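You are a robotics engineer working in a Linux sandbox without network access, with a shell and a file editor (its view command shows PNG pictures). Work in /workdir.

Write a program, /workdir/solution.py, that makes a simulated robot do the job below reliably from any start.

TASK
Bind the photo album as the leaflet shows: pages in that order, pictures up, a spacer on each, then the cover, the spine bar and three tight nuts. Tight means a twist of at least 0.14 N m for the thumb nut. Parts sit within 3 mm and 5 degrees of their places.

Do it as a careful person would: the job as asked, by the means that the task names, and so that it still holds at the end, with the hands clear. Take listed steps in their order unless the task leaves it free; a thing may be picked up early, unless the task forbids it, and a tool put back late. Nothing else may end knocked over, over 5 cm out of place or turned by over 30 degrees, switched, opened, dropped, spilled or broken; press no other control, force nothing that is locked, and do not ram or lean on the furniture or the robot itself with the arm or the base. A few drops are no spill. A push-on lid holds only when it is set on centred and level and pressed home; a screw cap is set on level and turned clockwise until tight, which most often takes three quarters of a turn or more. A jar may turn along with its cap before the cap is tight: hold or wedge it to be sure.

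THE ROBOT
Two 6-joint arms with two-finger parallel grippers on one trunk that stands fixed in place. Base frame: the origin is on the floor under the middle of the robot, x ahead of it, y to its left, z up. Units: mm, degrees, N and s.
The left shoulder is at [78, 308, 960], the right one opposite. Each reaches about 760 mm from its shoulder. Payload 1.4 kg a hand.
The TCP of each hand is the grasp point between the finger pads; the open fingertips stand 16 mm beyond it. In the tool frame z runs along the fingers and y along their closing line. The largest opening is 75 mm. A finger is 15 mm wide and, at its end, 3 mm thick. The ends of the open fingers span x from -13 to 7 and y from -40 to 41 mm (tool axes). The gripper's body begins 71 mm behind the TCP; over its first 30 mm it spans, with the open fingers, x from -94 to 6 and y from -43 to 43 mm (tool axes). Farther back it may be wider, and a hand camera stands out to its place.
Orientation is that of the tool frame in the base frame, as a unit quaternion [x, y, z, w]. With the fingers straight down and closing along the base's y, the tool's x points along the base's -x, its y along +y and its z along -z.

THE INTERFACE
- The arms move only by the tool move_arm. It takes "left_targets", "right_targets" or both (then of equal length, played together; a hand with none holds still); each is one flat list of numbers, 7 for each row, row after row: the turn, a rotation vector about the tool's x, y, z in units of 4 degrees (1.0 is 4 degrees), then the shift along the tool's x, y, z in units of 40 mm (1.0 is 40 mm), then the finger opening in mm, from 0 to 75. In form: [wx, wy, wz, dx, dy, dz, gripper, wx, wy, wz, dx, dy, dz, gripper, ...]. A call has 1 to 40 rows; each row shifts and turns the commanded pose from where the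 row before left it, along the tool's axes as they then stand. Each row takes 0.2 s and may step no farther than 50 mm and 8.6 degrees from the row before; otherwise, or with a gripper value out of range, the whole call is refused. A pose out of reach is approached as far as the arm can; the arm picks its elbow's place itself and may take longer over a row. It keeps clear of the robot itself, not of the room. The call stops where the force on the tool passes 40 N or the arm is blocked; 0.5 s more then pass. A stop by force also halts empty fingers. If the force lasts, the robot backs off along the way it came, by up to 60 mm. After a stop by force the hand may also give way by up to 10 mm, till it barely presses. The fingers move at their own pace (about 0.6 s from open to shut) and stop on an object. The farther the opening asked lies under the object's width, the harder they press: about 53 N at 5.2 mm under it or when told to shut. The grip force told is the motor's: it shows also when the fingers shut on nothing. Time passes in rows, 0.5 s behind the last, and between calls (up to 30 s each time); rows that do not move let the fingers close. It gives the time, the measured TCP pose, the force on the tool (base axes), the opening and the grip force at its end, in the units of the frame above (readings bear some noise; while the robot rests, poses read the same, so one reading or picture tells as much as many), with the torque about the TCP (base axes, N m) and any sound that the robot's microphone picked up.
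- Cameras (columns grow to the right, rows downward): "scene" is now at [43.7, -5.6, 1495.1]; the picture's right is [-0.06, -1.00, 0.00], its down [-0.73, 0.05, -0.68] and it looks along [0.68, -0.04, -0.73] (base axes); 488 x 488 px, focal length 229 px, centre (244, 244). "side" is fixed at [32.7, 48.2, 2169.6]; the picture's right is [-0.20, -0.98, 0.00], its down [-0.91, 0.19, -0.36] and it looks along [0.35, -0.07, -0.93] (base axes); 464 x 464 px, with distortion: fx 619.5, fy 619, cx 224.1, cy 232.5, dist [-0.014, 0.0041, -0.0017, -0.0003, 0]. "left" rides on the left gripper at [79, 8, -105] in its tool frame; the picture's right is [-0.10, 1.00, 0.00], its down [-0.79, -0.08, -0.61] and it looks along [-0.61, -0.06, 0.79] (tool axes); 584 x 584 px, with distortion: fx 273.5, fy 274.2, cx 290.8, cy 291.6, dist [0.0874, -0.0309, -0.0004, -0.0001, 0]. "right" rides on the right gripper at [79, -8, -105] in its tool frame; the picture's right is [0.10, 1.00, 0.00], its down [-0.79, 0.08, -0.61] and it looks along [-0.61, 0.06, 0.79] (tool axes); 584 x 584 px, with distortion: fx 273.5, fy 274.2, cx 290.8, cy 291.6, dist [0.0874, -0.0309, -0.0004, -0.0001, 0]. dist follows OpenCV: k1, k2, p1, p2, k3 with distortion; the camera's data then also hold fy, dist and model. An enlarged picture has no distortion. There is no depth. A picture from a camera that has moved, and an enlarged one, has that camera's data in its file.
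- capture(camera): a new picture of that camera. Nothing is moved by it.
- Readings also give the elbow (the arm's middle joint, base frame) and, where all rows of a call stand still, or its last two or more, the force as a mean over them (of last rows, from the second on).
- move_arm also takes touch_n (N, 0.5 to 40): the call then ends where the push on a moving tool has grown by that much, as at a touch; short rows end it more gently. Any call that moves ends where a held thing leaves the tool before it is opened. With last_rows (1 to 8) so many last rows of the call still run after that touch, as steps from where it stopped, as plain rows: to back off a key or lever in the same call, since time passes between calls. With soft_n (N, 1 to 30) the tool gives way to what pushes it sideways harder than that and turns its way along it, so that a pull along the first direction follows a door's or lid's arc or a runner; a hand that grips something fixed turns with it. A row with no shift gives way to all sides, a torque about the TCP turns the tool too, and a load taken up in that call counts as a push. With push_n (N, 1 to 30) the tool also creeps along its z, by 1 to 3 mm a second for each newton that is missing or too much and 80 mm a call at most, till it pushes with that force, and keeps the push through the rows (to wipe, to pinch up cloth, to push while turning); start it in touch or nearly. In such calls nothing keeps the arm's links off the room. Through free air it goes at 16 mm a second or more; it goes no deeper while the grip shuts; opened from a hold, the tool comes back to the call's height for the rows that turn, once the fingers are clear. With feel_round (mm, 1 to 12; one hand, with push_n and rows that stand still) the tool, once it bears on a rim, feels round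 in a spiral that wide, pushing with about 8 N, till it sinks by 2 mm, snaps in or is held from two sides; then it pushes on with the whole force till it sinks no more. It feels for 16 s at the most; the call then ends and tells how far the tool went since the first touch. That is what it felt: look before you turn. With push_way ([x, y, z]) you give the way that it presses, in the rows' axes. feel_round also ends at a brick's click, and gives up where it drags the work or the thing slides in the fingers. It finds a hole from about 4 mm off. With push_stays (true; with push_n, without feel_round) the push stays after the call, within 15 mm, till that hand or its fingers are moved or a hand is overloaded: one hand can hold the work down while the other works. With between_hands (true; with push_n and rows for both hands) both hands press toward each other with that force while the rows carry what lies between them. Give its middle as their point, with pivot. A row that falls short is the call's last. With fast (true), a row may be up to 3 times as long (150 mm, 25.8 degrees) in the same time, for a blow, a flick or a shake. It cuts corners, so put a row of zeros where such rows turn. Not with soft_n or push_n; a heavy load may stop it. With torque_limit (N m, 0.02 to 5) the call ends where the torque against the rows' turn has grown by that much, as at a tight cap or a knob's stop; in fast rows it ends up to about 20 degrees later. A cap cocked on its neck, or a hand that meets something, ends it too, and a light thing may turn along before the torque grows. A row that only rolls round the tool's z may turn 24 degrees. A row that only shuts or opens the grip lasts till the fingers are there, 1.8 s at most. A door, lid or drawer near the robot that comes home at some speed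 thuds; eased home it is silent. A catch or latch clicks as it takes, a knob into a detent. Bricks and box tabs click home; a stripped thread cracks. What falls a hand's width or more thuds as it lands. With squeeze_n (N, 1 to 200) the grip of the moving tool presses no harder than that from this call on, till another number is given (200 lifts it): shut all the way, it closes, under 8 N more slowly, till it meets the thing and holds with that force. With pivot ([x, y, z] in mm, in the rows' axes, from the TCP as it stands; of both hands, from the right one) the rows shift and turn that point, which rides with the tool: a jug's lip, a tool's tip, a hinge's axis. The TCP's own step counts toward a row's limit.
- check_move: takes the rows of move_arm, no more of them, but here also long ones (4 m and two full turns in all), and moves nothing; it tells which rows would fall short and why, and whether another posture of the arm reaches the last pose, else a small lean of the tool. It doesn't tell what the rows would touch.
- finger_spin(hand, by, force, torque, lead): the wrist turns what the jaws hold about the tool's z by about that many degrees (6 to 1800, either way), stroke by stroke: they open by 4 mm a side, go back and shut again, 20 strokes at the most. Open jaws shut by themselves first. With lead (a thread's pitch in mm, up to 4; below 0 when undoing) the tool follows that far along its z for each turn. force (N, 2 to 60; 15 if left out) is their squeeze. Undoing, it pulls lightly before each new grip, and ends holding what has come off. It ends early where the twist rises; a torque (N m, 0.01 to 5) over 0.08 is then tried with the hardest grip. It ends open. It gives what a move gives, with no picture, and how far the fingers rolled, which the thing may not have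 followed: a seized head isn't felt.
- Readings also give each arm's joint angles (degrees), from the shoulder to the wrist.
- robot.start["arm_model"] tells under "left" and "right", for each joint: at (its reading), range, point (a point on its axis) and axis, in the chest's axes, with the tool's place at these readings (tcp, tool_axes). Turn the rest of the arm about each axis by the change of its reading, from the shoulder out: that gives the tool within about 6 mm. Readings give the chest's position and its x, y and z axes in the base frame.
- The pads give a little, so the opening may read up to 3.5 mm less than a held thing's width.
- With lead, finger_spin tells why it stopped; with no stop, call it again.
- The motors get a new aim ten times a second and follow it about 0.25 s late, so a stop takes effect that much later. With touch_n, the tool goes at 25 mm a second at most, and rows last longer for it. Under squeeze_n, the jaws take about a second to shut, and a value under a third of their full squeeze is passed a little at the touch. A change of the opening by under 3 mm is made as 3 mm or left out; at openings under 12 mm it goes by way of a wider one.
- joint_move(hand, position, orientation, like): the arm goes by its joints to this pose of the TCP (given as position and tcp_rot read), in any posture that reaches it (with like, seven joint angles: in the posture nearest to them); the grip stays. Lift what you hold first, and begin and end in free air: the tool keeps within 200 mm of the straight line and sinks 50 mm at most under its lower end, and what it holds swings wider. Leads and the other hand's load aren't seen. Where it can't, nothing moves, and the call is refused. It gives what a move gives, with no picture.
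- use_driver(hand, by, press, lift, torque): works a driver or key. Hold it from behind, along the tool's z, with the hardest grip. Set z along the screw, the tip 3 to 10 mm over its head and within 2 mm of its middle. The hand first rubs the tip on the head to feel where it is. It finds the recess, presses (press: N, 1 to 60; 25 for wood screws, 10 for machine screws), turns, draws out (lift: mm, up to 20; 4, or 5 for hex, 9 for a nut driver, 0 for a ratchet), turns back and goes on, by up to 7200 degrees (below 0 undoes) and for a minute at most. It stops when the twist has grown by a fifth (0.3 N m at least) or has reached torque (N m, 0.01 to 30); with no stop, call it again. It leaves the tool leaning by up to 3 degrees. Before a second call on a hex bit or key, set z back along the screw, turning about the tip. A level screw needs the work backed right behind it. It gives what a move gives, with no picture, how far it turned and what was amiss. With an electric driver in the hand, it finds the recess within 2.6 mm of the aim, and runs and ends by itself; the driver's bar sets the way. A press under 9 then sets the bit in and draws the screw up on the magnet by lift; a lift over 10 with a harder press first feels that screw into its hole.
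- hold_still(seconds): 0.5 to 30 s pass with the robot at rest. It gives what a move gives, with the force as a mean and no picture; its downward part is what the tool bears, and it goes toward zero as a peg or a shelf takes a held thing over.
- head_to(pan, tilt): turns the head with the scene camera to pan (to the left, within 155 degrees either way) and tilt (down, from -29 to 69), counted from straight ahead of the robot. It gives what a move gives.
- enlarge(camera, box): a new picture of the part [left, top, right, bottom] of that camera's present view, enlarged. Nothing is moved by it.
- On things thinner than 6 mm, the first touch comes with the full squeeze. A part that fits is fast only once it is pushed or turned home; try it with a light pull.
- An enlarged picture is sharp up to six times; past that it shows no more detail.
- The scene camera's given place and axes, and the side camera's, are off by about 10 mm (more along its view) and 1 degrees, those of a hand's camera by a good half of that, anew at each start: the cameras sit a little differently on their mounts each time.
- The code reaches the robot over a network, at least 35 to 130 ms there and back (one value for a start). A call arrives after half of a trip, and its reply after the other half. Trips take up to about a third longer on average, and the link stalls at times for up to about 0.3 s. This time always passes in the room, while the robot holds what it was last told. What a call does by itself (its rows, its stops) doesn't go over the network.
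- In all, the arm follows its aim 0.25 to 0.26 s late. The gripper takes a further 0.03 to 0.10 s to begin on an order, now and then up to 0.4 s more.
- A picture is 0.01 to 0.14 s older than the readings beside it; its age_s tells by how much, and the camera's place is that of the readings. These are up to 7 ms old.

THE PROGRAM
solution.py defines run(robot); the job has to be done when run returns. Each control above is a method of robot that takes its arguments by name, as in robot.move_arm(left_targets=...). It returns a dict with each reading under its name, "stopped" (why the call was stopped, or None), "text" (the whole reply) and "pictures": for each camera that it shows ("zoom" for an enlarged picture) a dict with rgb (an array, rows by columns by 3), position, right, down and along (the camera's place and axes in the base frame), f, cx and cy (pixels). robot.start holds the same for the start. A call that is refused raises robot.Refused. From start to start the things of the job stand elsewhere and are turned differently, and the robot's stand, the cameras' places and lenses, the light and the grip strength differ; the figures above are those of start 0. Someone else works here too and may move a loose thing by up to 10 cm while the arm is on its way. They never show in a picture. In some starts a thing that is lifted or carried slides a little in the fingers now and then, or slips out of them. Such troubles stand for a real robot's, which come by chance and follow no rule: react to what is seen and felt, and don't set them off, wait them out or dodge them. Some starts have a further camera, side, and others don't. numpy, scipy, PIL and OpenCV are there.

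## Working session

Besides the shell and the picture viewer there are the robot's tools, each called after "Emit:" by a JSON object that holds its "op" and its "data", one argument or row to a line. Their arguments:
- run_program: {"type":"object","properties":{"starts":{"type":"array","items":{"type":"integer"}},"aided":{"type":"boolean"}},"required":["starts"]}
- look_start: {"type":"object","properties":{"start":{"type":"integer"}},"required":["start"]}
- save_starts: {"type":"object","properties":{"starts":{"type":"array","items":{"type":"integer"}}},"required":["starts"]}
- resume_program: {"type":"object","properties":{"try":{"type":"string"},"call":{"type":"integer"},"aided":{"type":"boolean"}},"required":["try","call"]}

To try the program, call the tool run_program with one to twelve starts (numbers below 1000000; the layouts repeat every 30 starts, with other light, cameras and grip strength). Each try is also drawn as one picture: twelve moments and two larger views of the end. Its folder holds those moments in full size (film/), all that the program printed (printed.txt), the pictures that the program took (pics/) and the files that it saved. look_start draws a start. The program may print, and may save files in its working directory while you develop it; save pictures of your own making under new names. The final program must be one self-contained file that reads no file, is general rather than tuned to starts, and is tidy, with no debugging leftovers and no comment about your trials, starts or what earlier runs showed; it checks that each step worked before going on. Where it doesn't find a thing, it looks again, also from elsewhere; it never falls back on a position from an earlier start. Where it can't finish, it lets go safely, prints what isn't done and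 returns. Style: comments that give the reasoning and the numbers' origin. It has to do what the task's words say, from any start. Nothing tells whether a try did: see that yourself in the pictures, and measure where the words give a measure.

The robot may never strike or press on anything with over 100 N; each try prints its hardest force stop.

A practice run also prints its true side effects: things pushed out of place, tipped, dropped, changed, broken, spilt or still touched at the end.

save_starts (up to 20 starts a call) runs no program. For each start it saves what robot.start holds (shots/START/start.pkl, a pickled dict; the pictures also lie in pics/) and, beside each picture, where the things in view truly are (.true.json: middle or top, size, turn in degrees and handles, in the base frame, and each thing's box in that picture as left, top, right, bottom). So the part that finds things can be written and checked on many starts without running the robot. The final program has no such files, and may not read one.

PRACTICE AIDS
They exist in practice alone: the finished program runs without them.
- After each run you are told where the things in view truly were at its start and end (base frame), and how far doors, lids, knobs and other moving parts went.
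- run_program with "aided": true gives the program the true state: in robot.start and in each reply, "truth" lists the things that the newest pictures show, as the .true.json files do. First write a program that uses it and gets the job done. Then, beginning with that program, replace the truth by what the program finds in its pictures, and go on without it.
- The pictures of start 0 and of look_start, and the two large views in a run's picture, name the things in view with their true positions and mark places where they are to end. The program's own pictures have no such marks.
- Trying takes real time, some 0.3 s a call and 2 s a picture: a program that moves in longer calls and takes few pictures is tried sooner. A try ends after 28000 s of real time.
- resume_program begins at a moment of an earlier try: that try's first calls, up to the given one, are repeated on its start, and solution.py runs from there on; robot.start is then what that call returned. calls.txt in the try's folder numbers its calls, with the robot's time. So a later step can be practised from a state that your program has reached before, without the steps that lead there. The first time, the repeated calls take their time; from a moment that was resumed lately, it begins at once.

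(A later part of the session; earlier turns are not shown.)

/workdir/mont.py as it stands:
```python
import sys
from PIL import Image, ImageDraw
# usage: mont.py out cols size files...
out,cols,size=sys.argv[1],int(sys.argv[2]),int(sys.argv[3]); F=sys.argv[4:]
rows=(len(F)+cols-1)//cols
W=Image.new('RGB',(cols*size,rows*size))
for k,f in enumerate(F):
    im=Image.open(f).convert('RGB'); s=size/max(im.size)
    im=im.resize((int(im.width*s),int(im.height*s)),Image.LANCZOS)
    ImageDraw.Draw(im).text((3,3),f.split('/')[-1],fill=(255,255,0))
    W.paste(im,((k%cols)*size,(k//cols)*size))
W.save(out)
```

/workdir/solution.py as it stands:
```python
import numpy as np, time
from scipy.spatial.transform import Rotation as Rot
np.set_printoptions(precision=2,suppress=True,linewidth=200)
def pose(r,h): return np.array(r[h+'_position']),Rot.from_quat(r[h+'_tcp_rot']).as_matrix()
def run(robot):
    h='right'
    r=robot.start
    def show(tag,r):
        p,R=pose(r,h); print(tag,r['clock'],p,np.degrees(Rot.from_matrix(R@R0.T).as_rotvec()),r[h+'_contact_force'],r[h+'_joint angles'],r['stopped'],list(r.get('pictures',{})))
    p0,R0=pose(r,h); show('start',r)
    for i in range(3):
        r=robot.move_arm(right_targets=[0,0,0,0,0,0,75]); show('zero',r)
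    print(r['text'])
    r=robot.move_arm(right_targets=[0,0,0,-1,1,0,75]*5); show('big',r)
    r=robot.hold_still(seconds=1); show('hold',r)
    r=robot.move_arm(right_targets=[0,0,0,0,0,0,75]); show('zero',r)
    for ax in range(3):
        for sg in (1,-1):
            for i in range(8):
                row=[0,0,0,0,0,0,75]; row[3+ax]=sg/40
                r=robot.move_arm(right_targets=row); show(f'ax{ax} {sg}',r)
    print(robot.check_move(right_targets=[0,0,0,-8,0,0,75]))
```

Emit:
{"op": "run_program", "data": {
  "starts": [0]
}}

```text
start 0: the program crashed; ended at 2 s after 4 calls; force stops 0; side effects: none; picture: runs/004_start0/film.png
truly, at the start (base frame, mm): purple album page middle [520.0, -295.0, 824.0], turned 90.0 degrees; spacer strip middle [530.0, 123.0, 756.0], turned -90.0 degrees; blue album page middle [520.0, -397.0, 824.0], turned 90.0 degrees; spacer strip middle [530.0, 167.0, 756.0], turned -90.0 degrees; green album page middle [520.0, -227.0, 824.0], turned 90.0 degrees; spacer strip middle [530.0, 211.0, 756.0], turned -90.0 degrees; yellow album page middle [520.0, -363.0, 824.0], turned 90.0 degrees; spacer strip middle [530.0, 255.0, 756.0], turned -90.0 degrees; orange album page middle [520.0, -431.0, 824.0], turned 90.0 degrees; spacer strip middle [530.0, 299.0, 756.0], turned -90.0 degrees; red album page middle [520.0, -261.0, 824.0], turned 90.0 degrees; spacer strip middle [530.0, 343.0, 756.0], turned -90.0 degrees; album front cover middle [520.0, -330.0, 818.0], turned 90.0 degrees; spine bar middle [530.0, 387.0, 758.0], turned -90.0 degrees; thumb nut middle [469.0, -88.0, 747.0], turned -44.0 degrees; thumb nut middle [392.0, -51.0, 747.0], turned -168.0 degrees
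truly, at the end (base frame, mm): purple album page middle [520.0, -295.0, 824.0], turned 90.0 degrees; spacer strip middle [530.0, 123.0, 756.0], turned -90.0 degrees; blue album page middle [520.0, -397.0, 824.0], turned 90.0 degrees; spacer strip middle [530.0, 167.0, 756.0], turned -90.0 degrees; green album page middle [520.0, -227.0, 824.0], turned 90.0 degrees; spacer strip middle [530.0, 211.0, 756.0], turned -90.0 degrees; yellow album page middle [520.0, -363.0, 824.0], turned 90.0 degrees; spacer strip middle [530.0, 255.0, 756.0], turned -90.0 degrees; orange album page middle [520.0, -431.0, 824.0], turned 90.0 degrees; spacer strip middle [530.0, 299.0, 756.0], turned -90.0 degrees; red album page middle [520.0, -261.0, 824.0], turned 90.0 degrees; spacer strip middle [530.0, 343.0, 756.0], turned -90.0 degrees; album front cover middle [520.0, -330.0, 818.0], turned 90.0 degrees; spine bar middle [530.0, 387.0, 758.0], turned -90.0 degrees; thumb nut middle [469.0, -88.0, 747.0], turned -44.0 degrees; thumb nut middle [392.0, -51.0, 747.0], turned -168.0 degrees
start 0.0 [ 233.1 -497.7  987.7] [0. 0. 0.] [0.6, -0.9, 0.4] [-42.0, 4.3, 0.0, 98.4, 76.9, 90.5, -41.9] None ['scene', 'right', 'left', 'side']
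zero 0.8 [ 233.1 -497.7  987.7] [-0.    0.    0.11] [-0.2, -1.0, -0.7] [-42.0, 4.3, 0.0, 98.4, 76.9, 90.5, -41.9] None []
zero 1.6 [ 233.1 -497.7  987.7] [-0.    0.    0.11] [-0.2, -1.3, -1.0] [-42.0, 4.3, 0.0, 98.4, 76.9, 90.5, -41.9] None []
zero 2.4 [ 233.1 -497.7  987.7] [-0.    0.    0.11] [-0.6, 1.0, -0.6] [-42.0, 4.3, 0.0, 98.4, 76.9, 90.5, -41.9] None []
clock: 2.4
left_position: [287.3, 426.3, 985.9]
left_tcp_rot: [-0.001, 1.0, 0.007, 0.002]
left_contact_force: [-0.1, 0.0, -0.1]
left_mean force: [0.37, -0.2, 0.43]
left_torque: [-0.02, -0.01, -0.01]
left_opening: 74.9
left_grip_force: 0.0
left_joint angles: [-24.6, 5.4, 0.0, 97.5, 76.5, 90.7, -24.5]
left_elbow: [101.0, 319.0, 1223.1]
right_position: [233.1, -497.7, 987.7]
right_tcp_rot: [0.001, 1.0, -0.006, 0.0]
right_contact_force: [-0.6, 1.0, -0.6]
right_mean force: [-0.03, 0.27, -0.06]
right_torque: [-0.02, -0.01, 0.02]
right_opening: 74.9
right_grip_force: 0.1
right_joint angles: [-42.0, 4.3, 0.0, 98.4, 76.9, 90.5, -41.9]
right_elbow: [89.0, -325.7, 1222.9]
right joints allow a turn about the tool's z of: [170.0, -70.0]
chest position: [0.1, 0.0, 959.9]
chest axes: [[1.0, 0.0, 0.0], [0.0, 1.0, 0.0], [0.0, 0.0, 1.0]]
head pan, tilt: [-3.6, 47.1]
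Traceback (most recent call last):
  File "solution.py", line 14, in run
    r=robot.move_arm(right_targets=[0,0,0,-1,1,0,75]*5); show('big',r)
Refused: row 1 steps farther than a row can; nothing moved
```

```bash
cd /workdir; cat $(ls -d runs/* | tail -1)/printed.txt | cut -c1-200
```

```text
start 0.0 [ 233.1 -497.7  987.7] [0. 0. 0.] [0.6, -0.9, 0.4] [-42.0, 4.3, 0.0, 98.4, 76.9, 90.5, -41.9] None ['scene', 'right', 'left', 'side']
zero 0.8 [ 233.1 -497.7  987.7] [-0.    0.    0.11] [-0.2, -1.0, -0.7] [-42.0, 4.3, 0.0, 98.4, 76.9, 90.5, -41.9] None []
zero 1.6 [ 233.1 -497.7  987.7] [-0.    0.    0.11] [-0.2, -1.3, -1.0] [-42.0, 4.3, 0.0, 98.4, 76.9, 90.5, -41.9] None []
zero 2.4 [ 233.1 -497.7  987.7] [-0.    0.    0.11] [-0.6, 1.0, -0.6] [-42.0, 4.3, 0.0, 98.4, 76.9, 90.5, -41.9] None []
clock: 2.4
left_position: [287.3, 426.3, 985.9]
left_tcp_rot: [-0.001, 1.0, 0.007, 0.002]
left_contact_force: [-0.1, 0.0, -0.1]
left_mean force: [0.37, -0.2, 0.43]
left_torque: [-0.02, -0.01, -0.01]
left_opening: 74.9
left_grip_force: 0.0
left_joint angles: [-24.6, 5.4, 0.0, 97.5, 76.5, 90.7, -24.5]
left_elbow: [101.0, 319.0, 1223.1]
right_position: [233.1, -497.7, 987.7]
right_tcp_rot: [0.001, 1.0, -0.006, 0.0]
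right_contact_force: [-0.6, 1.0, -0.6]
right_mean force: [-0.03, 0.27, -0.06]
right_torque: [-0.02, -0.01, 0.02]
right_opening: 74.9
right_grip_force: 0.1
right_joint angles: [-42.0, 4.3, 0.0, 98.4, 76.9, 90.5, -41.9]
right_elbow: [89.0, -325.7, 1222.9]
right joints allow a turn about the tool's z of: [170.0, -70.0]
chest position: [0.1, 0.0, 959.9]
chest axes: [[1.0, 0.0, 0.0], [0.0, 1.0, 0.0], [0.0, 0.0, 1.0]]
head pan, tilt: [-3.6, 47.1]
Traceback (most recent call last):
  File "solution.py", line 14, in run
    r=robot.move_arm(right_targets=[0,0,0,-1,1,0,75]*5); show('big',r)
Refused: row 1 steps farther than a row can; nothing moved
```

```bash
cd /workdir; sed -i 's/\[0,0,0,-1,1,0,75\]\*5/[0,0,0,-.8,.8,0,75]*6/; s/    print(r\[.text.\])//' solution.py; sed -i 's/^def run(robot):/import builtins\nLOG=open("log.txt","w")\ndef print(*a): builtins.print(*a,file=LOG,flush=True)\ndef run(robot):/' solution.py
```

```text
(no output)
```

Emit:
{"op": "run_program", "data": {
  "starts": [0],
  "aided": true
}}

```text
start 0: the program ran to its end; ended at 45 s after 55 calls; force stops 0; side effects: none; picture: runs/005_start0/film.png
truly, at the start (base frame, mm): purple album page middle [520.0, -295.0, 824.0], turned 90.0 degrees; spacer strip middle [530.0, 123.0, 756.0], turned -90.0 degrees; blue album page middle [520.0, -397.0, 824.0], turned 90.0 degrees; spacer strip middle [530.0, 167.0, 756.0], turned -90.0 degrees; green album page middle [520.0, -227.0, 824.0], turned 90.0 degrees; spacer strip middle [530.0, 211.0, 756.0], turned -90.0 degrees; yellow album page middle [520.0, -363.0, 824.0], turned 90.0 degrees; spacer strip middle [530.0, 255.0, 756.0], turned -90.0 degrees; orange album page middle [520.0, -431.0, 824.0], turned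 90.0 degrees; spacer strip middle [530.0, 299.0, 756.0], turned -90.0 degrees; red album page middle [520.0, -261.0, 824.0], turned 90.0 degrees; spacer strip middle [530.0, 343.0, 756.0], turned -90.0 degrees; album front cover middle [520.0, -330.0, 818.0], turned 90.0 degrees; spine bar middle [530.0, 387.0, 758.0], turned -90.0 degrees; thumb nut middle [469.0, -88.0, 747.0], turned -44.0 degrees; thumb nut middle [392.0, -51.0, 747.0], turned -168.0 degrees
truly, at the end (base frame, mm): purple album page middle [520.0, -295.0, 824.0], turned 90.0 degrees; spacer strip middle [530.0, 123.0, 756.0], turned -90.0 degrees; blue album page middle [520.0, -397.0, 824.0], turned 90.0 degrees; spacer strip middle [530.0, 167.0, 756.0], turned -90.0 degrees; green album page middle [520.0, -227.0, 824.0], turned 90.0 degrees; spacer strip middle [530.0, 211.0, 756.0], turned -90.0 degrees; yellow album page middle [520.0, -363.0, 824.0], turned 90.0 degrees; spacer strip middle [530.0, 255.0, 756.0], turned -90.0 degrees; orange album page middle [520.0, -431.0, 824.0], turned 90.0 degrees; spacer strip middle [530.0, 299.0, 756.0], turned -90.0 degrees; red album page middle [520.0, -261.0, 824.0], turned 90.0 degrees; spacer strip middle [530.0, 343.0, 756.0], turned -90.0 degrees; album front cover middle [520.0, -330.0, 818.0], turned 90.0 degrees; spine bar middle [530.0, 387.0, 758.0], turned -90.0 degrees; thumb nut middle [469.0, -88.0, 747.0], turned -44.0 degrees; thumb nut middle [392.0, -51.0, 747.0], turned -168.0 degrees
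```

```bash
cd /workdir; D=$(ls -d runs/* | tail -1); ls $D; cat $D/log.txt | cut -c1-600 | sed 's/None \[\]//'
```

```text
calls.txt
film
film.png
log.txt
pics
printed.txt
solution.py
start 0.0 [ 233.1 -497.7  987.7] [0. 0. 0.] [0.6, -0.9, 0.4] [-42.0, 4.3, 0.0, 98.4, 76.9, 90.5, -41.9] None ['scene', 'right', 'left', 'side']
zero 0.8 [ 233.1 -497.7  987.7] [-0.    0.    0.11] [-0.2, -1.0, -0.7] [-42.0, 4.3, 0.0, 98.4, 76.9, 90.5, -41.9] 
zero 1.6 [ 233.1 -497.7  987.7] [-0.    0.    0.11] [-0.2, -1.3, -1.0] [-42.0, 4.3, 0.0, 98.4, 76.9, 90.5, -41.9] 
zero 2.4 [ 233.1 -497.7  987.7] [-0.    0.    0.11] [-0.6, 1.0, -0.6] [-42.0, 4.3, 0.0, 98.4, 76.9, 90.5, -41.9] 
big 4.2 [ 424.2 -305.4  986.2] [ 0.46 -0.    0.11] [-9.7, 0.2, -4.7] [-0.7, 31.9, 0.0, 62.2, 85.9, 90.2, -0.6] 
hold 5.7 [ 424.7 -304.5  986.7] [ 0.46 -0.23  0.35] [-4.5, -0.8, -1.2] [-0.6, 31.9, 0.0, 62.0, 85.9, 90.2, -0.7] 
zero 6.5 [ 424.8 -304.5  986.8] [ 0.46 -0.23  0.35] [-4.6, -0.7, -2.4] [-0.6, 31.9, 0.0, 62.0, 85.9, 90.2, -0.7] 
ax0 1 7.3 [ 424.8 -304.4  986.8] [ 0.46 -0.23  0.35] [-1.4, 0.1, -0.5] [-0.6, 31.9, 0.0, 62.1, 85.8, 90.2, -0.6] 
ax0 1 8.1 [ 424.5 -304.3  986.5] [ 0.46 -0.23  0.35] [1.3, 0.3, 0.7] [-0.5, 31.8, 0.0, 62.2, 85.8, 90.2, -0.6] 
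ax0 1 8.9 [ 423.3 -304.3  985.5] [0.46 0.12 0.34] [9.6, -0.7, 2.8] [-0.5, 31.8, 0.0, 62.5, 85.8, 90.2, -0.6] 
ax0 1 9.7 [ 422.6 -304.2  985.1] [0.46 0.23 0.34] [8.8, -0.1, 3.2] [-0.5, 31.7, 0.0, 62.8, 85.8, 90.2, -0.6] 
ax0 1 10.4 [ 421.  -304.1  984.4] [0.46 0.34 0.34] [2.8, -0.3, 0.9] [-0.5, 31.4, 0.0, 63.4, 85.5, 90.2, -0.6] 
ax0 1 11.2 [ 420.1 -304.4  984.1] [0.46 0.34 0.34] [3.9, 0.2, 1.3] [-0.5, 31.1, 0.0, 64.0, 85.3, 90.2, -0.6] 
ax0 1 12.0 [ 419.  -304.5  984.7] [0.46 0.34 0.34] [2.1, 0.1, 1.1] [-0.5, 30.8, 0.0, 64.3, 85.3, 90.2, -0.6] 
ax0 1 12.8 [ 418.1 -304.1  984.6] [0.46 0.34 0.34] [3.5, -0.2, 0.6] [-0.5, 30.6, 0.0, 64.7, 85.1, 90.2, -0.6] 
ax0 -1 13.6 [ 418.2 -304.3  984.1] [0.46 0.34 0.34] [-3.2, 0.2, -1.1] [-0.6, 30.6, 0.0, 64.7, 85.1, 90.2, -0.6] 
ax0 -1 14.4 [ 418.2 -304.2  984.2] [0.46 0.34 0.34] [1.0, -0.6, -0.8] [-0.6, 30.6, 0.0, 64.7, 85.1, 90.2, -0.6] 
ax0 -1 15.2 [ 418.9 -304.8  984.9] [0.46 0.23 0.34] [-2.4, -0.3, -1.5] [-0.6, 30.6, 0.0, 64.5, 85.1, 90.2, -0.6] 
ax0 -1 15.9 [ 420.2 -304.7  985.9] [ 0.46 -0.11  0.34] [-1.6, -0.1, -1.1] [-0.6, 30.7, 0.0, 64.1, 85.1, 90.2, -0.6] 
ax0 -1 16.7 [ 421.4 -304.6  985.5] [ 0.46 -0.11  0.34] [-3.0, -0.2, -0.7] [-0.6, 31.0, 0.0, 63.7, 85.2, 90.2, -0.6] 
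ax0 -1 17.5 [ 422.6 -304.   985.4] [ 0.46 -0.11  0.34] [-6.3, 0.0, -2.7] [-0.5, 31.3, 0.0, 63.3, 85.3, 90.2, -0.6] 
ax0 -1 18.3 [ 423.7 -305.4  984.6] [ 0.46 -0.11  0.23] [-3.0, 0.1, -2.0] [-0.7, 31.6, 0.0, 63.1, 85.3, 90.2, -0.6] 
ax0 -1 19.1 [ 425.  -304.6  985.2] [ 0.46 -0.11  0.34] [-4.2, -0.4, -0.2] [-0.5, 31.9, 0.0, 62.4, 85.6, 90.2, -0.6] 
ax1 1 20.0 [ 425.4 -304.2  985.4] [ 0.46 -0.23  0.35] [3.7, 0.2, 2.3] [-0.5, 32.0, 0.0, 62.3, 85.6, 90.2, -0.6] 
ax1 1 20.8 [ 425.3 -304.1  985.2] [ 0.46 -0.23  0.12] [-1.0, -0.4, -0.8] [-0.5, 32.0, 0.0, 62.3, 85.6, 90.2, -0.4] 
ax1 1 21.6 [ 424.7 -302.8  985.4] [ 0.46 -0.    0.11] [-2.8, 0.4, -1.6] [-0.3, 32.0, 0.0, 62.2, 85.7, 90.2, -0.2] 
ax1 1 22.3 [ 424.8 -302.8  985.2] [ 0.46 -0.    0.11] [-2.3, -1.2, -0.7] [-0.3, 32.0, 0.0, 62.2, 85.7, 90.2, -0.2] 
ax1 1 23.1 [ 425.  -301.5  985.1] [ 0.46 -0.    0.11] [-2.4, -0.2, -1.3] [-0.1, 32.0, 0.0, 62.2, 85.7, 90.2, 0.0] 
ax1 1 23.9 [ 425.4 -300.   986.3] [ 0.46 -0.23  0.12] [-3.4, 0.2, -1.0] [0.1, 32.0, 0.0, 61.9, 85.9, 90.2, 0.1] 
ax1 1 24.7 [ 425.3 -298.9  985.6] [ 0.46 -0.11  0.23] [-2.2, 0.3, -1.8] [0.3, 32.1, 0.0, 61.9, 85.8, 90.2, 0.3] 
ax1 1 25.5 [ 425.3 -297.9  985.7] [ 0.46 -0.11  0.23] [-5.1, -0.9, -0.8] [0.4, 32.1, 0.0, 61.9, 85.9, 90.2, 0.4] 
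ax1 -1 26.3 [ 425.4 -298.2  985.7] [ 0.46 -0.11  0.12] [-2.7, -1.0, -1.2] [0.3, 32.2, 0.0, 61.9, 85.9, 90.2, 0.4] 
ax1 -1 27.1 [ 425.4 -298.9  985.5] [ 0.46 -0.11  0.12] [-2.4, -1.6, -1.5] [0.2, 32.2, 0.0, 61.9, 85.9, 90.2, 0.4] 
ax1 -1 28.1 [ 425.9 -299.8  986.9] [ 0.46 -0.35 -0.11] [6.7, 0.4, 3.1] [0.1, 32.1, 0.0, 61.6, 86.0, 90.2, 0.3] 
ax1 -1 28.8 [ 425.8 -299.8  986.6] [ 0.46 -0.23  0.  ] [-1.4, 0.9, 0.7] [0.1, 32.2, 0.0, 61.6, 86.0, 90.2, 0.3] 
ax1 -1 29.6 [ 425.8 -300.1  986.6] [ 0.46 -0.23  0.  ] [-0.6, 0.0, 0.1] [0.0, 32.2, 0.0, 61.6, 86.0, 90.2, 0.2] 
ax1 -1 30.4 [ 425.7 -301.5  986.7] [ 0.46 -0.23  0.  ] [-0.7, 0.5, 0.0] [-0.1, 32.2, 0.0, 61.6, 86.0, 90.2, 0.1] 
ax1 -1 31.2 [ 425.3 -302.8  986.8] [ 0.46 -0.12  0.  ] [-2.9, -0.1, -0.8] [-0.3, 32.2, 0.0, 61.6, 86.1, 90.2, -0.1] 
ax1 -1 32.0 [ 425.5 -303.3  986.7] [ 0.46 -0.12  0.  ] [-5.8, -0.4, -1.7] [-0.4, 32.2, 0.0, 61.6, 86.1, 90.2, -0.2] 
ax2 1 32.8 [ 425.5 -303.3  986.8] [ 0.46 -0.12 -0.11] [0.2, -0.3, 0.1] [-0.4, 32.2, 0.0, 61.6, 86.1, 90.2, -0.2] 
ax2 1 33.5 [ 425.4 -303.1  985.9] [ 0.46 -0.12  0.  ] [1.3, 0.7, 1.5] [-0.4, 32.2, 0.0, 61.8, 85.9, 90.2, -0.1] 
ax2 1 34.3 [ 424.3 -303.7  981.7] [ 0.46  0.34 -0.  ] [3.5, 0.2, 1.2] [-0.4, 32.1, 0.0, 62.9, 85.2, 90.2, -0.2] 
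ax2 1 35.1 [ 424.2 -303.8  981.7] [ 0.46  0.34 -0.  ] [2.1, 1.3, 1.3] [-0.4, 32.1, 0.0, 62.9, 85.3, 90.2, -0.2] 
ax2 1 35.9 [ 425.6 -303.5  981.1] [ 0.46 -0.   -0.  ] [1.5, 0.9, 1.8] [-0.4, 32.1, 0.0, 63.0, 84.9, 90.2, -0.2] 
ax2 1 36.8 [ 425.1 -303.9  979.1] [ 0.46  0.23 -0.  ] [10.0, 0.5, 3.0] [-0.4, 32.0, 0.0, 63.6, 84.5, 90.2, -0.3] 
ax2 1 37.6 [ 425.3 -304.4  977.6] [ 0.46  0.23 -0.  ] [-4.7, 1.0, -1.7] [-0.5, 32.1, 0.0, 63.8, 84.3, 90.2, -0.3] 
ax2 1 38.4 [ 425.9 -304.4  977.3] [ 0.46  0.11 -0.  ] [3.6, 0.2, 1.6] [-0.5, 32.1, 0.0, 63.9, 84.0, 90.2, -0.3] 
ax2 -1 39.1 [ 425.9 -304.2  977.3] [ 0.46  0.11 -0.  ] [1.6, -0.3, 0.1] [-0.5, 32.1, 0.0, 63.9, 84.1, 90.2, -0.3] 
ax2 -1 39.9 [ 425.7 -304.2  977.4] [ 0.46  0.11 -0.  ] [-0.2, 0.0, -1.1] [-0.5, 32.1, 0.0, 63.9, 84.1, 90.2, -0.3] 
ax2 -1 40.7 [ 425.1 -303.9  978.8] [ 0.46  0.23 -0.  ] [-1.7, 0.4, -1.2] [-0.5, 32.1, 0.0, 63.6, 84.5, 90.2, -0.3] 
ax2 -1 41.5 [ 425.7 -304.3  981.1] [ 0.46 -0.   -0.  ] [4.5, 0.1, 1.7] [-0.5, 32.1, 0.0, 63.0, 84.9, 90.2, -0.3] 
ax2 -1 42.3 [ 425.8 -304.6  981. ] [ 0.46 -0.   -0.  ] [-1.4, 0.6, -1.1] [-0.6, 32.1, 0.0, 63.0, 84.8, 90.2, -0.3] 
ax2 -1 43.1 [ 425.8 -304.5  982.1] [ 0.46 -0.   -0.  ] [-2.9, 0.3, -1.2] [-0.6, 32.1, 0.0, 62.7, 85.1, 90.2, -0.3] 
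ax2 -1 43.8 [ 426.2 -304.5  984.5] [ 0.46 -0.12  0.  ] [-3.3, 1.4, -1.1] [-0.6, 32.2, 0.0, 62.0, 85.6, 90.2, -0.3] 
ax2 -1 44.6 [ 426.  -304.5  984.6] [ 0.46 -0.12  0.  ] [-2.7, 0.4, -1.9] [-0.6, 32.2, 0.0, 62.0, 85.6, 90.2, -0.3] 
{'stopped': None, 'text': 'right hand would fall short: row 1 (row 1: joint 4 at its end (1 is at the shoulder); short by 307.0 mm and 0.0 degrees; no clear posture reaches the last pose from here)', 'right hand would fall short': 'row 1 (row 1: joint 4 at its end (1 is at the shoulder); short by 307.0 mm and 0.0 degrees; no clear posture reaches the last pose from here)', 'truth': [{'name': 'purple album page', 'centre': [520.0, -295.0, 824.0], 'size': [153.0, 170.0, 5.0], 'yaw': 90.0, 'tilt': 91, 'foot_top_z': [748.0, 901.0]}, {'name': 'spacer strip', 'centre': [530.0, 123.0, 756.0], 'size':
```

```bash
cd /workdir; mkdir -p src; cat > src/dev.py <<'E'
import builtins, pickle
np.set_printoptions(precision=2, suppress=True, linewidth=200)
_LOG = open("log.txt", "w")
def log(*a):
    builtins.print(*a, file=_LOG, flush=True)
E
cat > src/x_base.py <<'E'
import numpy as np, cv2
from scipy.spatial.transform import Rotation as Rot
from scipy.optimize import least_squares

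def unit(v):
    v = np.asarray(v, float)
    return v / np.linalg.norm(v)
def rot(v):
    return Rot.from_rotvec(np.radians(np.asarray(v, float))).as_matrix()
def rotvec(R):
    return np.degrees(Rot.from_matrix(R).as_rotvec())
def pose(R=None, p=(0, 0, 0)):
    T = np.eye(4)
    if R is not None: T[:3, :3] = R
    T[:3, 3] = p
    return T
def inv(T):
    return pose(T[:3, :3].T, -T[:3, :3].T @ T[:3, 3])
def apply(T, X):
    return np.asarray(X, float) @ T[:3, :3].T + T[:3, 3]
def axes(z, y):
    z = unit(z); y = unit(np.asarray(y, float) - z * (z @ y))
    return np.c_[np.cross(y, z), y, z]
def blend(A, B, s):
    return pose(A[:3, :3] @ rot(s * rotvec(A[:3, :3].T @ B[:3, :3])), A[:3, 3] + s * (B[:3, 3] - A[:3, 3]))
def gap(A, B):
    return np.linalg.norm(A[:3, 3] - B[:3, 3]), np.linalg.norm(rotvec(A[:3, :3].T @ B[:3, :3]))
JOINTS = [0, 1, 3, 4, 5, 6]
class Kin:
    def __init__(s, m, chest):
        s.at = np.array(m['at'])[JOINTS]; s.rng = np.array(m['range'])[JOINTS]
        s.pt = np.array(m['point'])[JOINTS] + chest
        s.ax = np.array([unit(a) for a in np.array(m['axis'])[JOINTS]])
        s.T0 = pose(Rot.from_matrix(np.array(m['tool_axes']).T).as_matrix(), np.array(m['tcp']) + chest)
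    def chain(s, q):
        Rs = Rot.from_rotvec(s.ax * np.radians(np.asarray(q) - s.at)[:, None]).as_matrix()
        T = np.eye(4); P = []; A = []
        for i in range(6):
            P.append(apply(T, s.pt[i])); A.append(T[:3, :3] @ s.ax[i])
            T = T @ pose(Rs[i], s.pt[i] - Rs[i] @ s.pt[i])
        return T @ s.T0, np.array(P), np.array(A)
    def fk(s, q): return s.chain(q)[0]
    def ik(s, T, q, margin=0):
        lo = s.rng[:, 0] + margin; hi = s.rng[:, 1] - margin; lo[2] = 16 + 2 * margin
        q = np.clip(np.array(q, float), lo, hi)
        for _ in range(60):
            F, P, A = s.chain(q)
            e = np.r_[T[:3, 3] - F[:3, 3], 200 * np.radians(rotvec(T[:3, :3] @ F[:3, :3].T))]
            if np.linalg.norm(e) < .02: break
            J = np.c_[np.cross(A, F[:3, 3] - P), 200 * A].T
            d = np.degrees(np.linalg.solve(J.T @ J + 25 * np.eye(6), J.T @ e))
            q = np.clip(q + d * min(1, 20 / (np.abs(d).max() + 1e-9)), lo, hi)
        return q, np.linalg.norm(e)
MOUNT = {'left': pose(np.array([[-0.10, 1.00, 0.00], [-0.79, -0.08, -0.61], [-0.61, -0.06, 0.79]]).T, (79, 8, -105)),
         'right': pose(np.array([[0.10, 1.00, 0.00], [-0.79, 0.08, -0.61], [-0.61, 0.06, 0.79]]).T, (79, -8, -105))}
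class Cam:
    def __init__(s, p):
        s.rgb = p.get('rgb'); s.f = p['f']; s.fy = p.get('fy', p['f']); s.c = np.array([p['cx'], p['cy']])
        s.dist = np.asarray(p.get('dist', np.zeros(5)), float)
        s.T = pose(Rot.from_matrix(np.c_[p['right'], p['down'], p['along']]).as_matrix(), p['position'])
    def px(s, X, T=None):
        x = apply(inv(s.T if T is None else T), X); u = x[..., :2] / x[..., 2:]
        r2 = (u ** 2).sum(-1, keepdims=True); k1, k2, p1, p2, k3 = s.dist
        a, b = u[..., :1], u[..., 1:]
        u = u * (1 + k1 * r2 + k2 * r2 ** 2) + np.concatenate([2 * p1 * a * b + p2 * (r2 + 2 * a * a), p1 * (r2 + 2 * b * b) + 2 * p2 * a * b], -1)
        return u * (s.f, s.fy) + s.c
class Arm:
    def __init__(s, robot, h):
        s.robot = robot; s.h = h
        s.kin = Kin(robot.start['arm_model'][h], np.array([0, 0, 960.]))
        s.read(robot.start); s.cmd = s.T.copy(); s.grip = 75
    def read(s, r):
        h = s.h; s.r = r
        s.T = pose(Rot.from_quat(r[h + '_tcp_rot']).as_matrix(), r[h + '_position'])
        s.q = np.array(r[h + '_joint angles'])[JOINTS]; s.opening = r[h + '_opening']; s.force = np.array(r[h + '_contact_force'])
    def play(s, poses, grip=None, **kw):
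        if grip is not None: s.grip = grip
        for k in range(0, len(poses), 40):
            rows = []
            for T in poses[k:k + 40]:
                D = inv(s.cmd) @ T; s.cmd = T
                rows += [*(rotvec(D[:3, :3]) / 4), *(D[:3, 3] / 40), s.grip]
            s.read(s.robot.move_arm(**{s.h + '_targets': [float(x) for x in rows]}, **kw))
            if s.r['stopped']:
                log('STOPPED', s.r['stopped']); s.cmd = s.T.copy(); break
        return s.r
    def line(s, T, step=30, turn=7, **kw):
        d, a = gap(s.cmd, T); n = int(max(d / step, a / turn)) + 1
        return s.play([blend(s.cmd, T, (i + 1) / n) for i in range(n)], **kw)
    def swing(s, T, q0=None, step=30, turn=7, **kw):
        qa, _ = s.kin.ik(s.cmd, s.q); qb, e = s.kin.ik(T, qa if q0 is None else q0)
        assert e < 1, ('unreachable', T, qb, e)
        n = 1
        while True:
            P = [s.cmd] + [s.kin.fk(qa + (qb - qa) * (i + 1) / n) for i in range(n)]
            g = np.max([gap(a, b) for a, b in zip(P, P[1:])], 0) / (step, turn)
            if g.max() <= 1: break
            n = int(n * g.max()) + 1
        return s.play(P[1:], **kw)
    def show(s, tag):
        log(tag, s.h, s.r['clock'], 'p', s.T[:3, 3], 'err', s.T[:3, 3] - s.cmd[:3, 3], rotvec(s.T[:3, :3] @ s.cmd[:3, :3].T), 'q', s.q, 'F', s.force, 'open', s.opening, s.r[s.h + '_grip_force'])
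def snap(robot, cam):
    return Cam(robot.capture(camera=cam)['pictures'][cam])
def zoom(robot, name, cam, X, half):
    n = cam.rgb.shape[0]
    u = np.clip(cam.px(X), half, n - half)
    return Cam(robot.enlarge(camera=name, box=[float(x) for x in (*(u - half), *(u + half))])['pictures']['zoom'])
def station(robot):
    c = [t for t in robot.start['truth'] if 'cover' in t['name']][0]['centre']
    return np.array([c[0] + 70, c[1] + 290, 835.])
E
cat > src/x1.py <<'E'
def run(robot):
    L, R = Arm(robot, 'left'), Arm(robot, 'right')
    S = station(robot); log(S)
    R.swing(pose(axes([0.3, 0, -1], [0, 1, 0]), S + (-110, -60, 130))); R.show('a')
    c = snap(robot, 'right'); zoom(robot, 'right', c, S, 100); zoom(robot, 'right', c, S, 48)
    R.swing(pose(axes([0.3, 0, -1], [0, 1, 0]), S + (-90, -10, 40))); R.show('b')
    c = snap(robot, 'right'); zoom(robot, 'right', c, S, 100); zoom(robot, 'right', c, S, 48)
    R.swing(pose(axes([0.3, 0, -1], [0, 1, 0]), S + (-140, -60, 100))); R.show('c')
    R.swing(pose(axes([1, 0, -0.2], [0, 0, -1]), S + (-190, 0, 40)), q0=[60, 50, 120, -60, 150, -70]); R.show('d')
    c = snap(robot, 'right'); zoom(robot, 'right', c, S, 100); zoom(robot, 'right', c, S, 48)
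    snap(robot, 'scene'); snap(robot, 'side')
    R.swing(pose(axes([1, 0, -0.1], [0, 0, -1]), S + (-190, 0, -20)), q0=[60, 50, 120, -60, 150, -70]); R.show('e')
    c = snap(robot, 'right'); zoom(robot, 'right', c, S + (-60, 0, -40), 100); zoom(robot, 'right', c, S, 48)
    c = snap(robot, 'scene'); zoom(robot, 'scene', c, R.T[:3, 3] + (-60, 0, 0), 70)
    c = snap(robot, 'side'); zoom(robot, 'side', c, R.T[:3, 3] + (-60, 0, 0), 90)
    L.swing(pose(axes([0.2, 0, -1], [0, 1, 0]), S + (-70, 200, 0))); L.show('f')
    c = snap(robot, 'left'); zoom(robot, 'left', c, S + (-60, 207, -78), 48);  zoom(robot, 'left', c, S + (-60, 207, -78), 130)
E
cat src/x_base.py src/dev.py src/x1.py > solution.py
```

```text
(no output)
```

Emit:
{"op": "run_program", "data": {
  "starts": [6],
  "aided": true
}}

```text
start 6: the program ran to its end; ended at 20 s after 27 calls; force stops 0; side effects: none; picture: runs/006_start6/film.png
truly, at the start (base frame, mm): purple album page middle [470.0, -245.0, 824.0], turned 90.0 degrees; spacer strip middle [480.0, 173.0, 756.0], turned -90.0 degrees; blue album page middle [470.0, -347.0, 824.0], turned 90.0 degrees; spacer strip middle [480.0, 217.0, 756.0], turned -90.0 degrees; green album page middle [470.0, -177.0, 824.0], turned 90.0 degrees; spacer strip middle [480.0, 261.0, 756.0], turned -90.0 degrees; yellow album page middle [470.0, -313.0, 824.0], turned 90.0 degrees; spacer strip middle [480.0, 305.0, 756.0], turned -90.0 degrees; orange album page middle [470.0, -381.0, 824.0], turned 90.0 degrees; spacer strip middle [480.0, 349.0, 756.0], turned -90.0 degrees; red album page middle [470.0, -211.0, 824.0], turned 90.0 degrees; spacer strip middle [480.0, 393.0, 756.0], turned -90.0 degrees; album front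 cover middle [470.0, -280.0, 818.0], turned 90.0 degrees; spine bar middle [480.0, 437.0, 758.0], turned -90.0 degrees; thumb nut middle [328.0, 101.0, 747.0], turned 76.0 degrees; thumb nut middle [384.0, 3.0, 747.0], turned 29.0 degrees
truly, at the end (base frame, mm): purple album page middle [470.0, -245.0, 824.0], turned 90.0 degrees; spacer strip middle [480.0, 173.0, 756.0], turned -90.0 degrees; blue album page middle [470.0, -347.0, 824.0], turned 90.0 degrees; spacer strip middle [480.0, 217.0, 756.0], turned -90.0 degrees; green album page middle [470.0, -177.0, 824.0], turned 90.0 degrees; spacer strip middle [480.0, 261.0, 756.0], turned -90.0 degrees; yellow album page middle [470.0, -313.0, 824.0], turned 90.0 degrees; spacer strip middle [480.0, 305.0, 756.0], turned -90.0 degrees; orange album page middle [470.0, -381.0, 824.0], turned 90.0 degrees; spacer strip middle [480.0, 349.0, 756.0], turned -90.0 degrees; red album page middle [470.0, -211.0, 824.0], turned 90.0 degrees; spacer strip middle [480.0, 393.0, 756.0], turned -90.0 degrees; album front cover middle [470.0, -280.0, 818.0], turned 90.0 degrees; spine bar middle [480.0, 437.0, 758.0], turned -90.0 degrees; thumb nut middle [328.0, 101.0, 747.0], turned 76.0 degrees; thumb nut middle [384.0, 3.0, 747.0], turned 29.0 degrees
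```

```bash
cd /workdir; D=$(ls -d runs/* | tail -1); ls $D/pics/*.png | xargs -n1 basename | tr '\n' ' '; cat $D/log.txt | cut -c1-300
```

```text
000_left.png 000_right.png 000_scene.png 000_side.png 002_right.png 003_zoom.png 005_zoom.png 007_right.png 008_zoom.png 009_zoom.png 013_right.png 014_zoom.png 015_zoom.png 016_scene.png 017_side.png 019_right.png 020_zoom.png 021_zoom.png 022_scene.png 023_zoom.png 024_side.png 025_zoom.png 027_left.png 028_zoom.png 029_zoom.png [540.  10. 835.]
a right 4.8 p [429.2 -52.9 966.3] err [-0.8 -2.9  1.3] [0.11 0.26 0.02] q [34.1 35.3 60.6 70.3 99.  33. ] F [1.4 0.  0.2] open 74.9 0.1
b right 6.8 p [450.4  -2.4 876.9] err [ 0.4 -2.4  1.9] [-0.11  0.26 -0.02] q [ 37.7  48.8  57.8  60.3 100.   36.5] F [-4.4 -3.7 -1. ] open 74.9 0.0
c right 8.7 p [398.  -49.8 932. ] err [-2.   0.2 -3. ] [-0.45  0.72 -0.07] q [ 37.   29.6  77.2  60.6 100.   35.8] F [6.1 4.6 1.2] open 74.9 0.0
d right 13.3 p [354.5  10.8 876. ] err [4.5 0.8 1. ] [ 0.43  0.28 -0.27] q [ 69.7  39.1 123.9 -42.2 156.9 -60.8] F [ 1.1  4.2 -2.4] open 74.9 0.0
e right 15.2 p [353.6  12.5 856.6] err [ 3.6  2.5 41.6] [-0.18  4.1  -0.16] q [ 70.   45.  123.6 -51.4 158.  -64.8] F [-2.  -4.7  4.8] open 74.9 0.1
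f left 19.7 p [470.1 211.7 837.7] err [0.1 1.7 2.7] [-0.01  0.06  0.11] q [11.8 37.2 87.1 44.7 92.3 11.8] F [-6.4  2.2 -0.2] open 74.9 0.0
```

```bash
cd /workdir; P=runs/006_start6/pics; python3 mont.py v/a.png 3 640 $P/{007_right,008_zoom,009_zoom,019_right,020_zoom,021_zoom,023_zoom,025_zoom,029_zoom}.png
```

```text
(no output)
```

View /workdir/v/a.png

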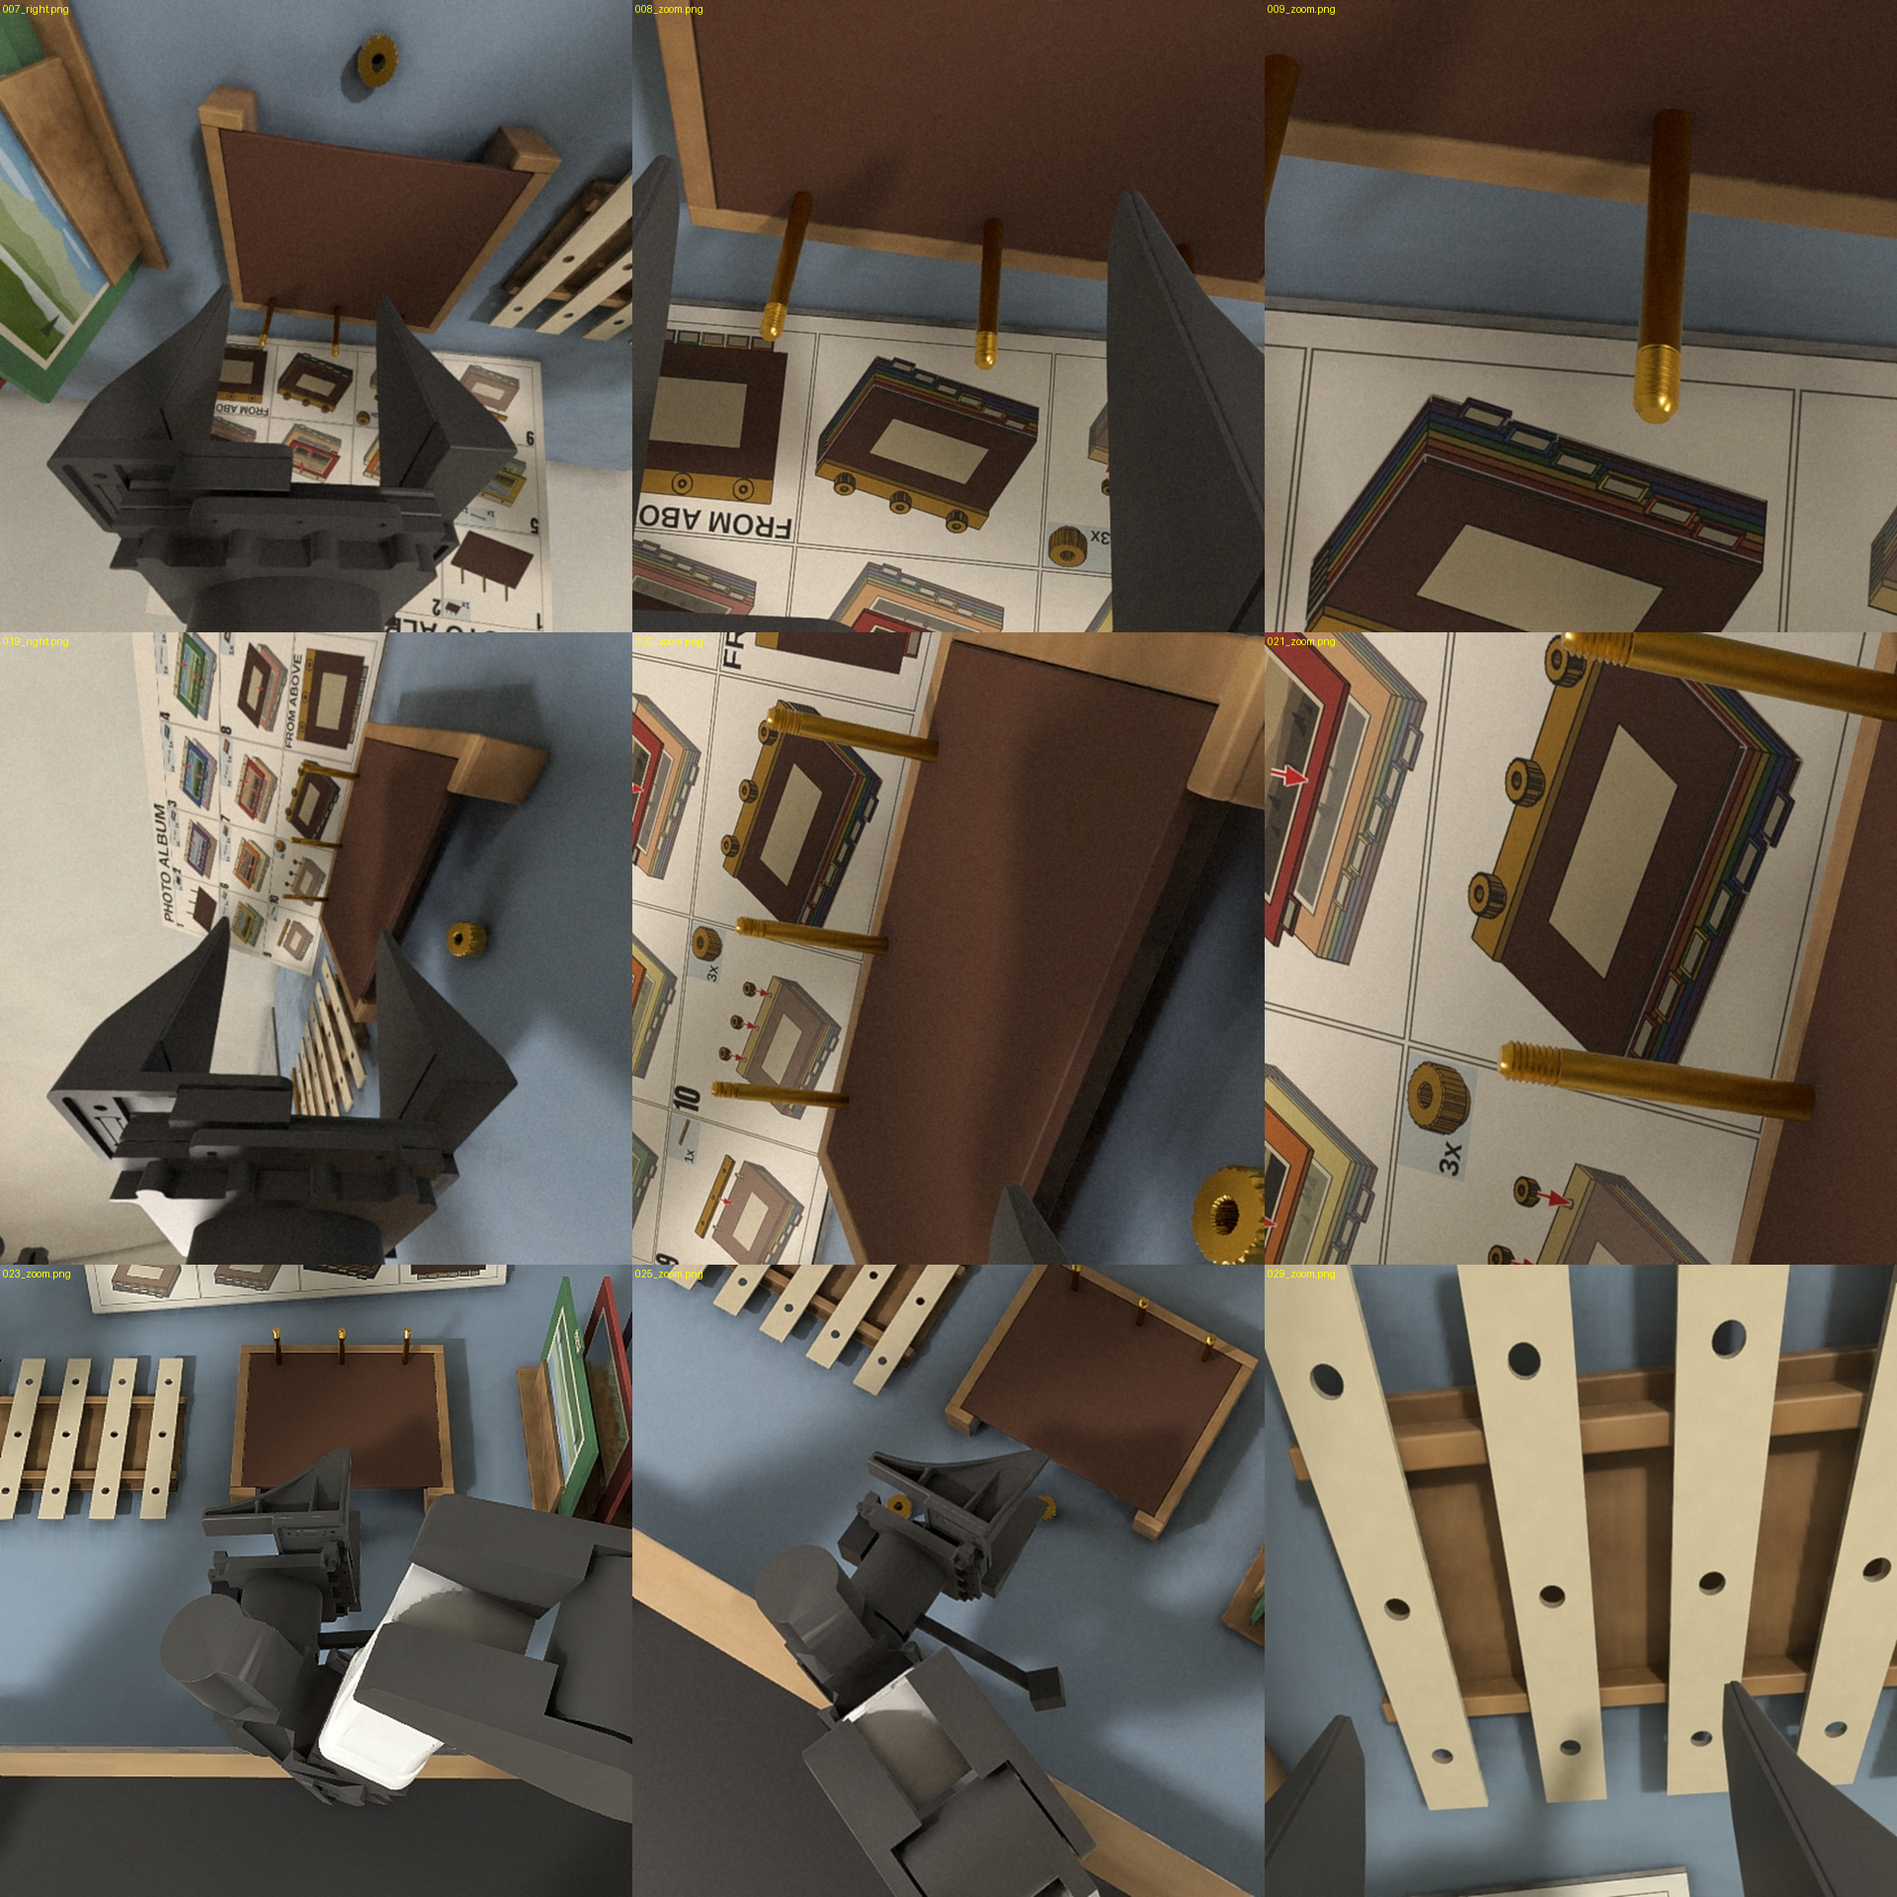

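```bash
cd /workdir; cat > off.py <<'E'
import json, sys, numpy as np, cv2
from PIL import Image, ImageDraw
exec(open('/workdir/src/x_base.py').read())
np.set_printoptions(precision=2, suppress=True, linewidth=200)
def load(f):
    p=json.load(open(f+'.json')); p['rgb']=np.array(Image.open(f+'.png').convert('RGB')); return Cam(p)
def crop(f,box,out,s=4,grid=10):
    im=Image.open(f).convert('RGB').crop(box); im=im.resize((im.width*s,im.height*s),Image.BICUBIC); im.save(out)
E
cat > t.py <<'E'
from off import *
P='runs/006_start6/pics/'
names=['003_zoom','008_zoom','014_zoom','020_zoom','023_zoom','007_right']
C=[load(P+n) for n in names]
def seg(a,b,n=14): 
    a,b=np.array(a,float),np.array(b,float); return a+(b-a)*np.linspace(.06,.94,n)[:,None],np.tile(unit(b-a),(n,1))
def model(g,eye):
    z0,H,sp,r,xb,xf,yw,xr,yr,zr=g
    S=np.array([540,10,z0]); E=[]
    for y in (-sp,0,sp):
        c=S+(0,y,0); n=unit(np.cross(c-eye,[0,0,1]))*r
        for s in (1,-1): E.append(seg(c+s*n+(0,0,3),c+s*n+(0,0,H-3),10))
    for s in (1,-1):
        E.append(seg(S+(xf,s*yr,zr),S+(xr,s*yr,zr))); E.append(seg(S+(xf,s*yw,zr),S+(xb,s*yw,zr)))
    E.append(seg(S+(xr,-yr,zr),S+(xr,yr,zr)));E.append(seg(S+(xb,-yw,zr),S+(xb,yw,zr)));E.append(seg(S+(xf,-70,0),S+(xf,70,0)))
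    return np.vstack([e[0] for e in E]),np.vstack([e[1] for e in E])
g=[785,51,58,3,11,-129,85,20,94,1]
W=Image.new('RGB',(1950,1300))
for k,c in enumerate(C):
    X,t=model(g,c.T[:3,3]); im=Image.fromarray(c.rgb).resize((650,650)); d=ImageDraw.Draw(im)
    for u in c.px(X)*650/len(c.rgb): d.ellipse([u[0]-1,u[1]-1,u[0]+1,u[1]+1],fill=(0,255,0))
    W.paste(im,(k%3*650,k//3*650))
W.save('v/a.png')
E
python3 t.py
```

```text
(no output)
```

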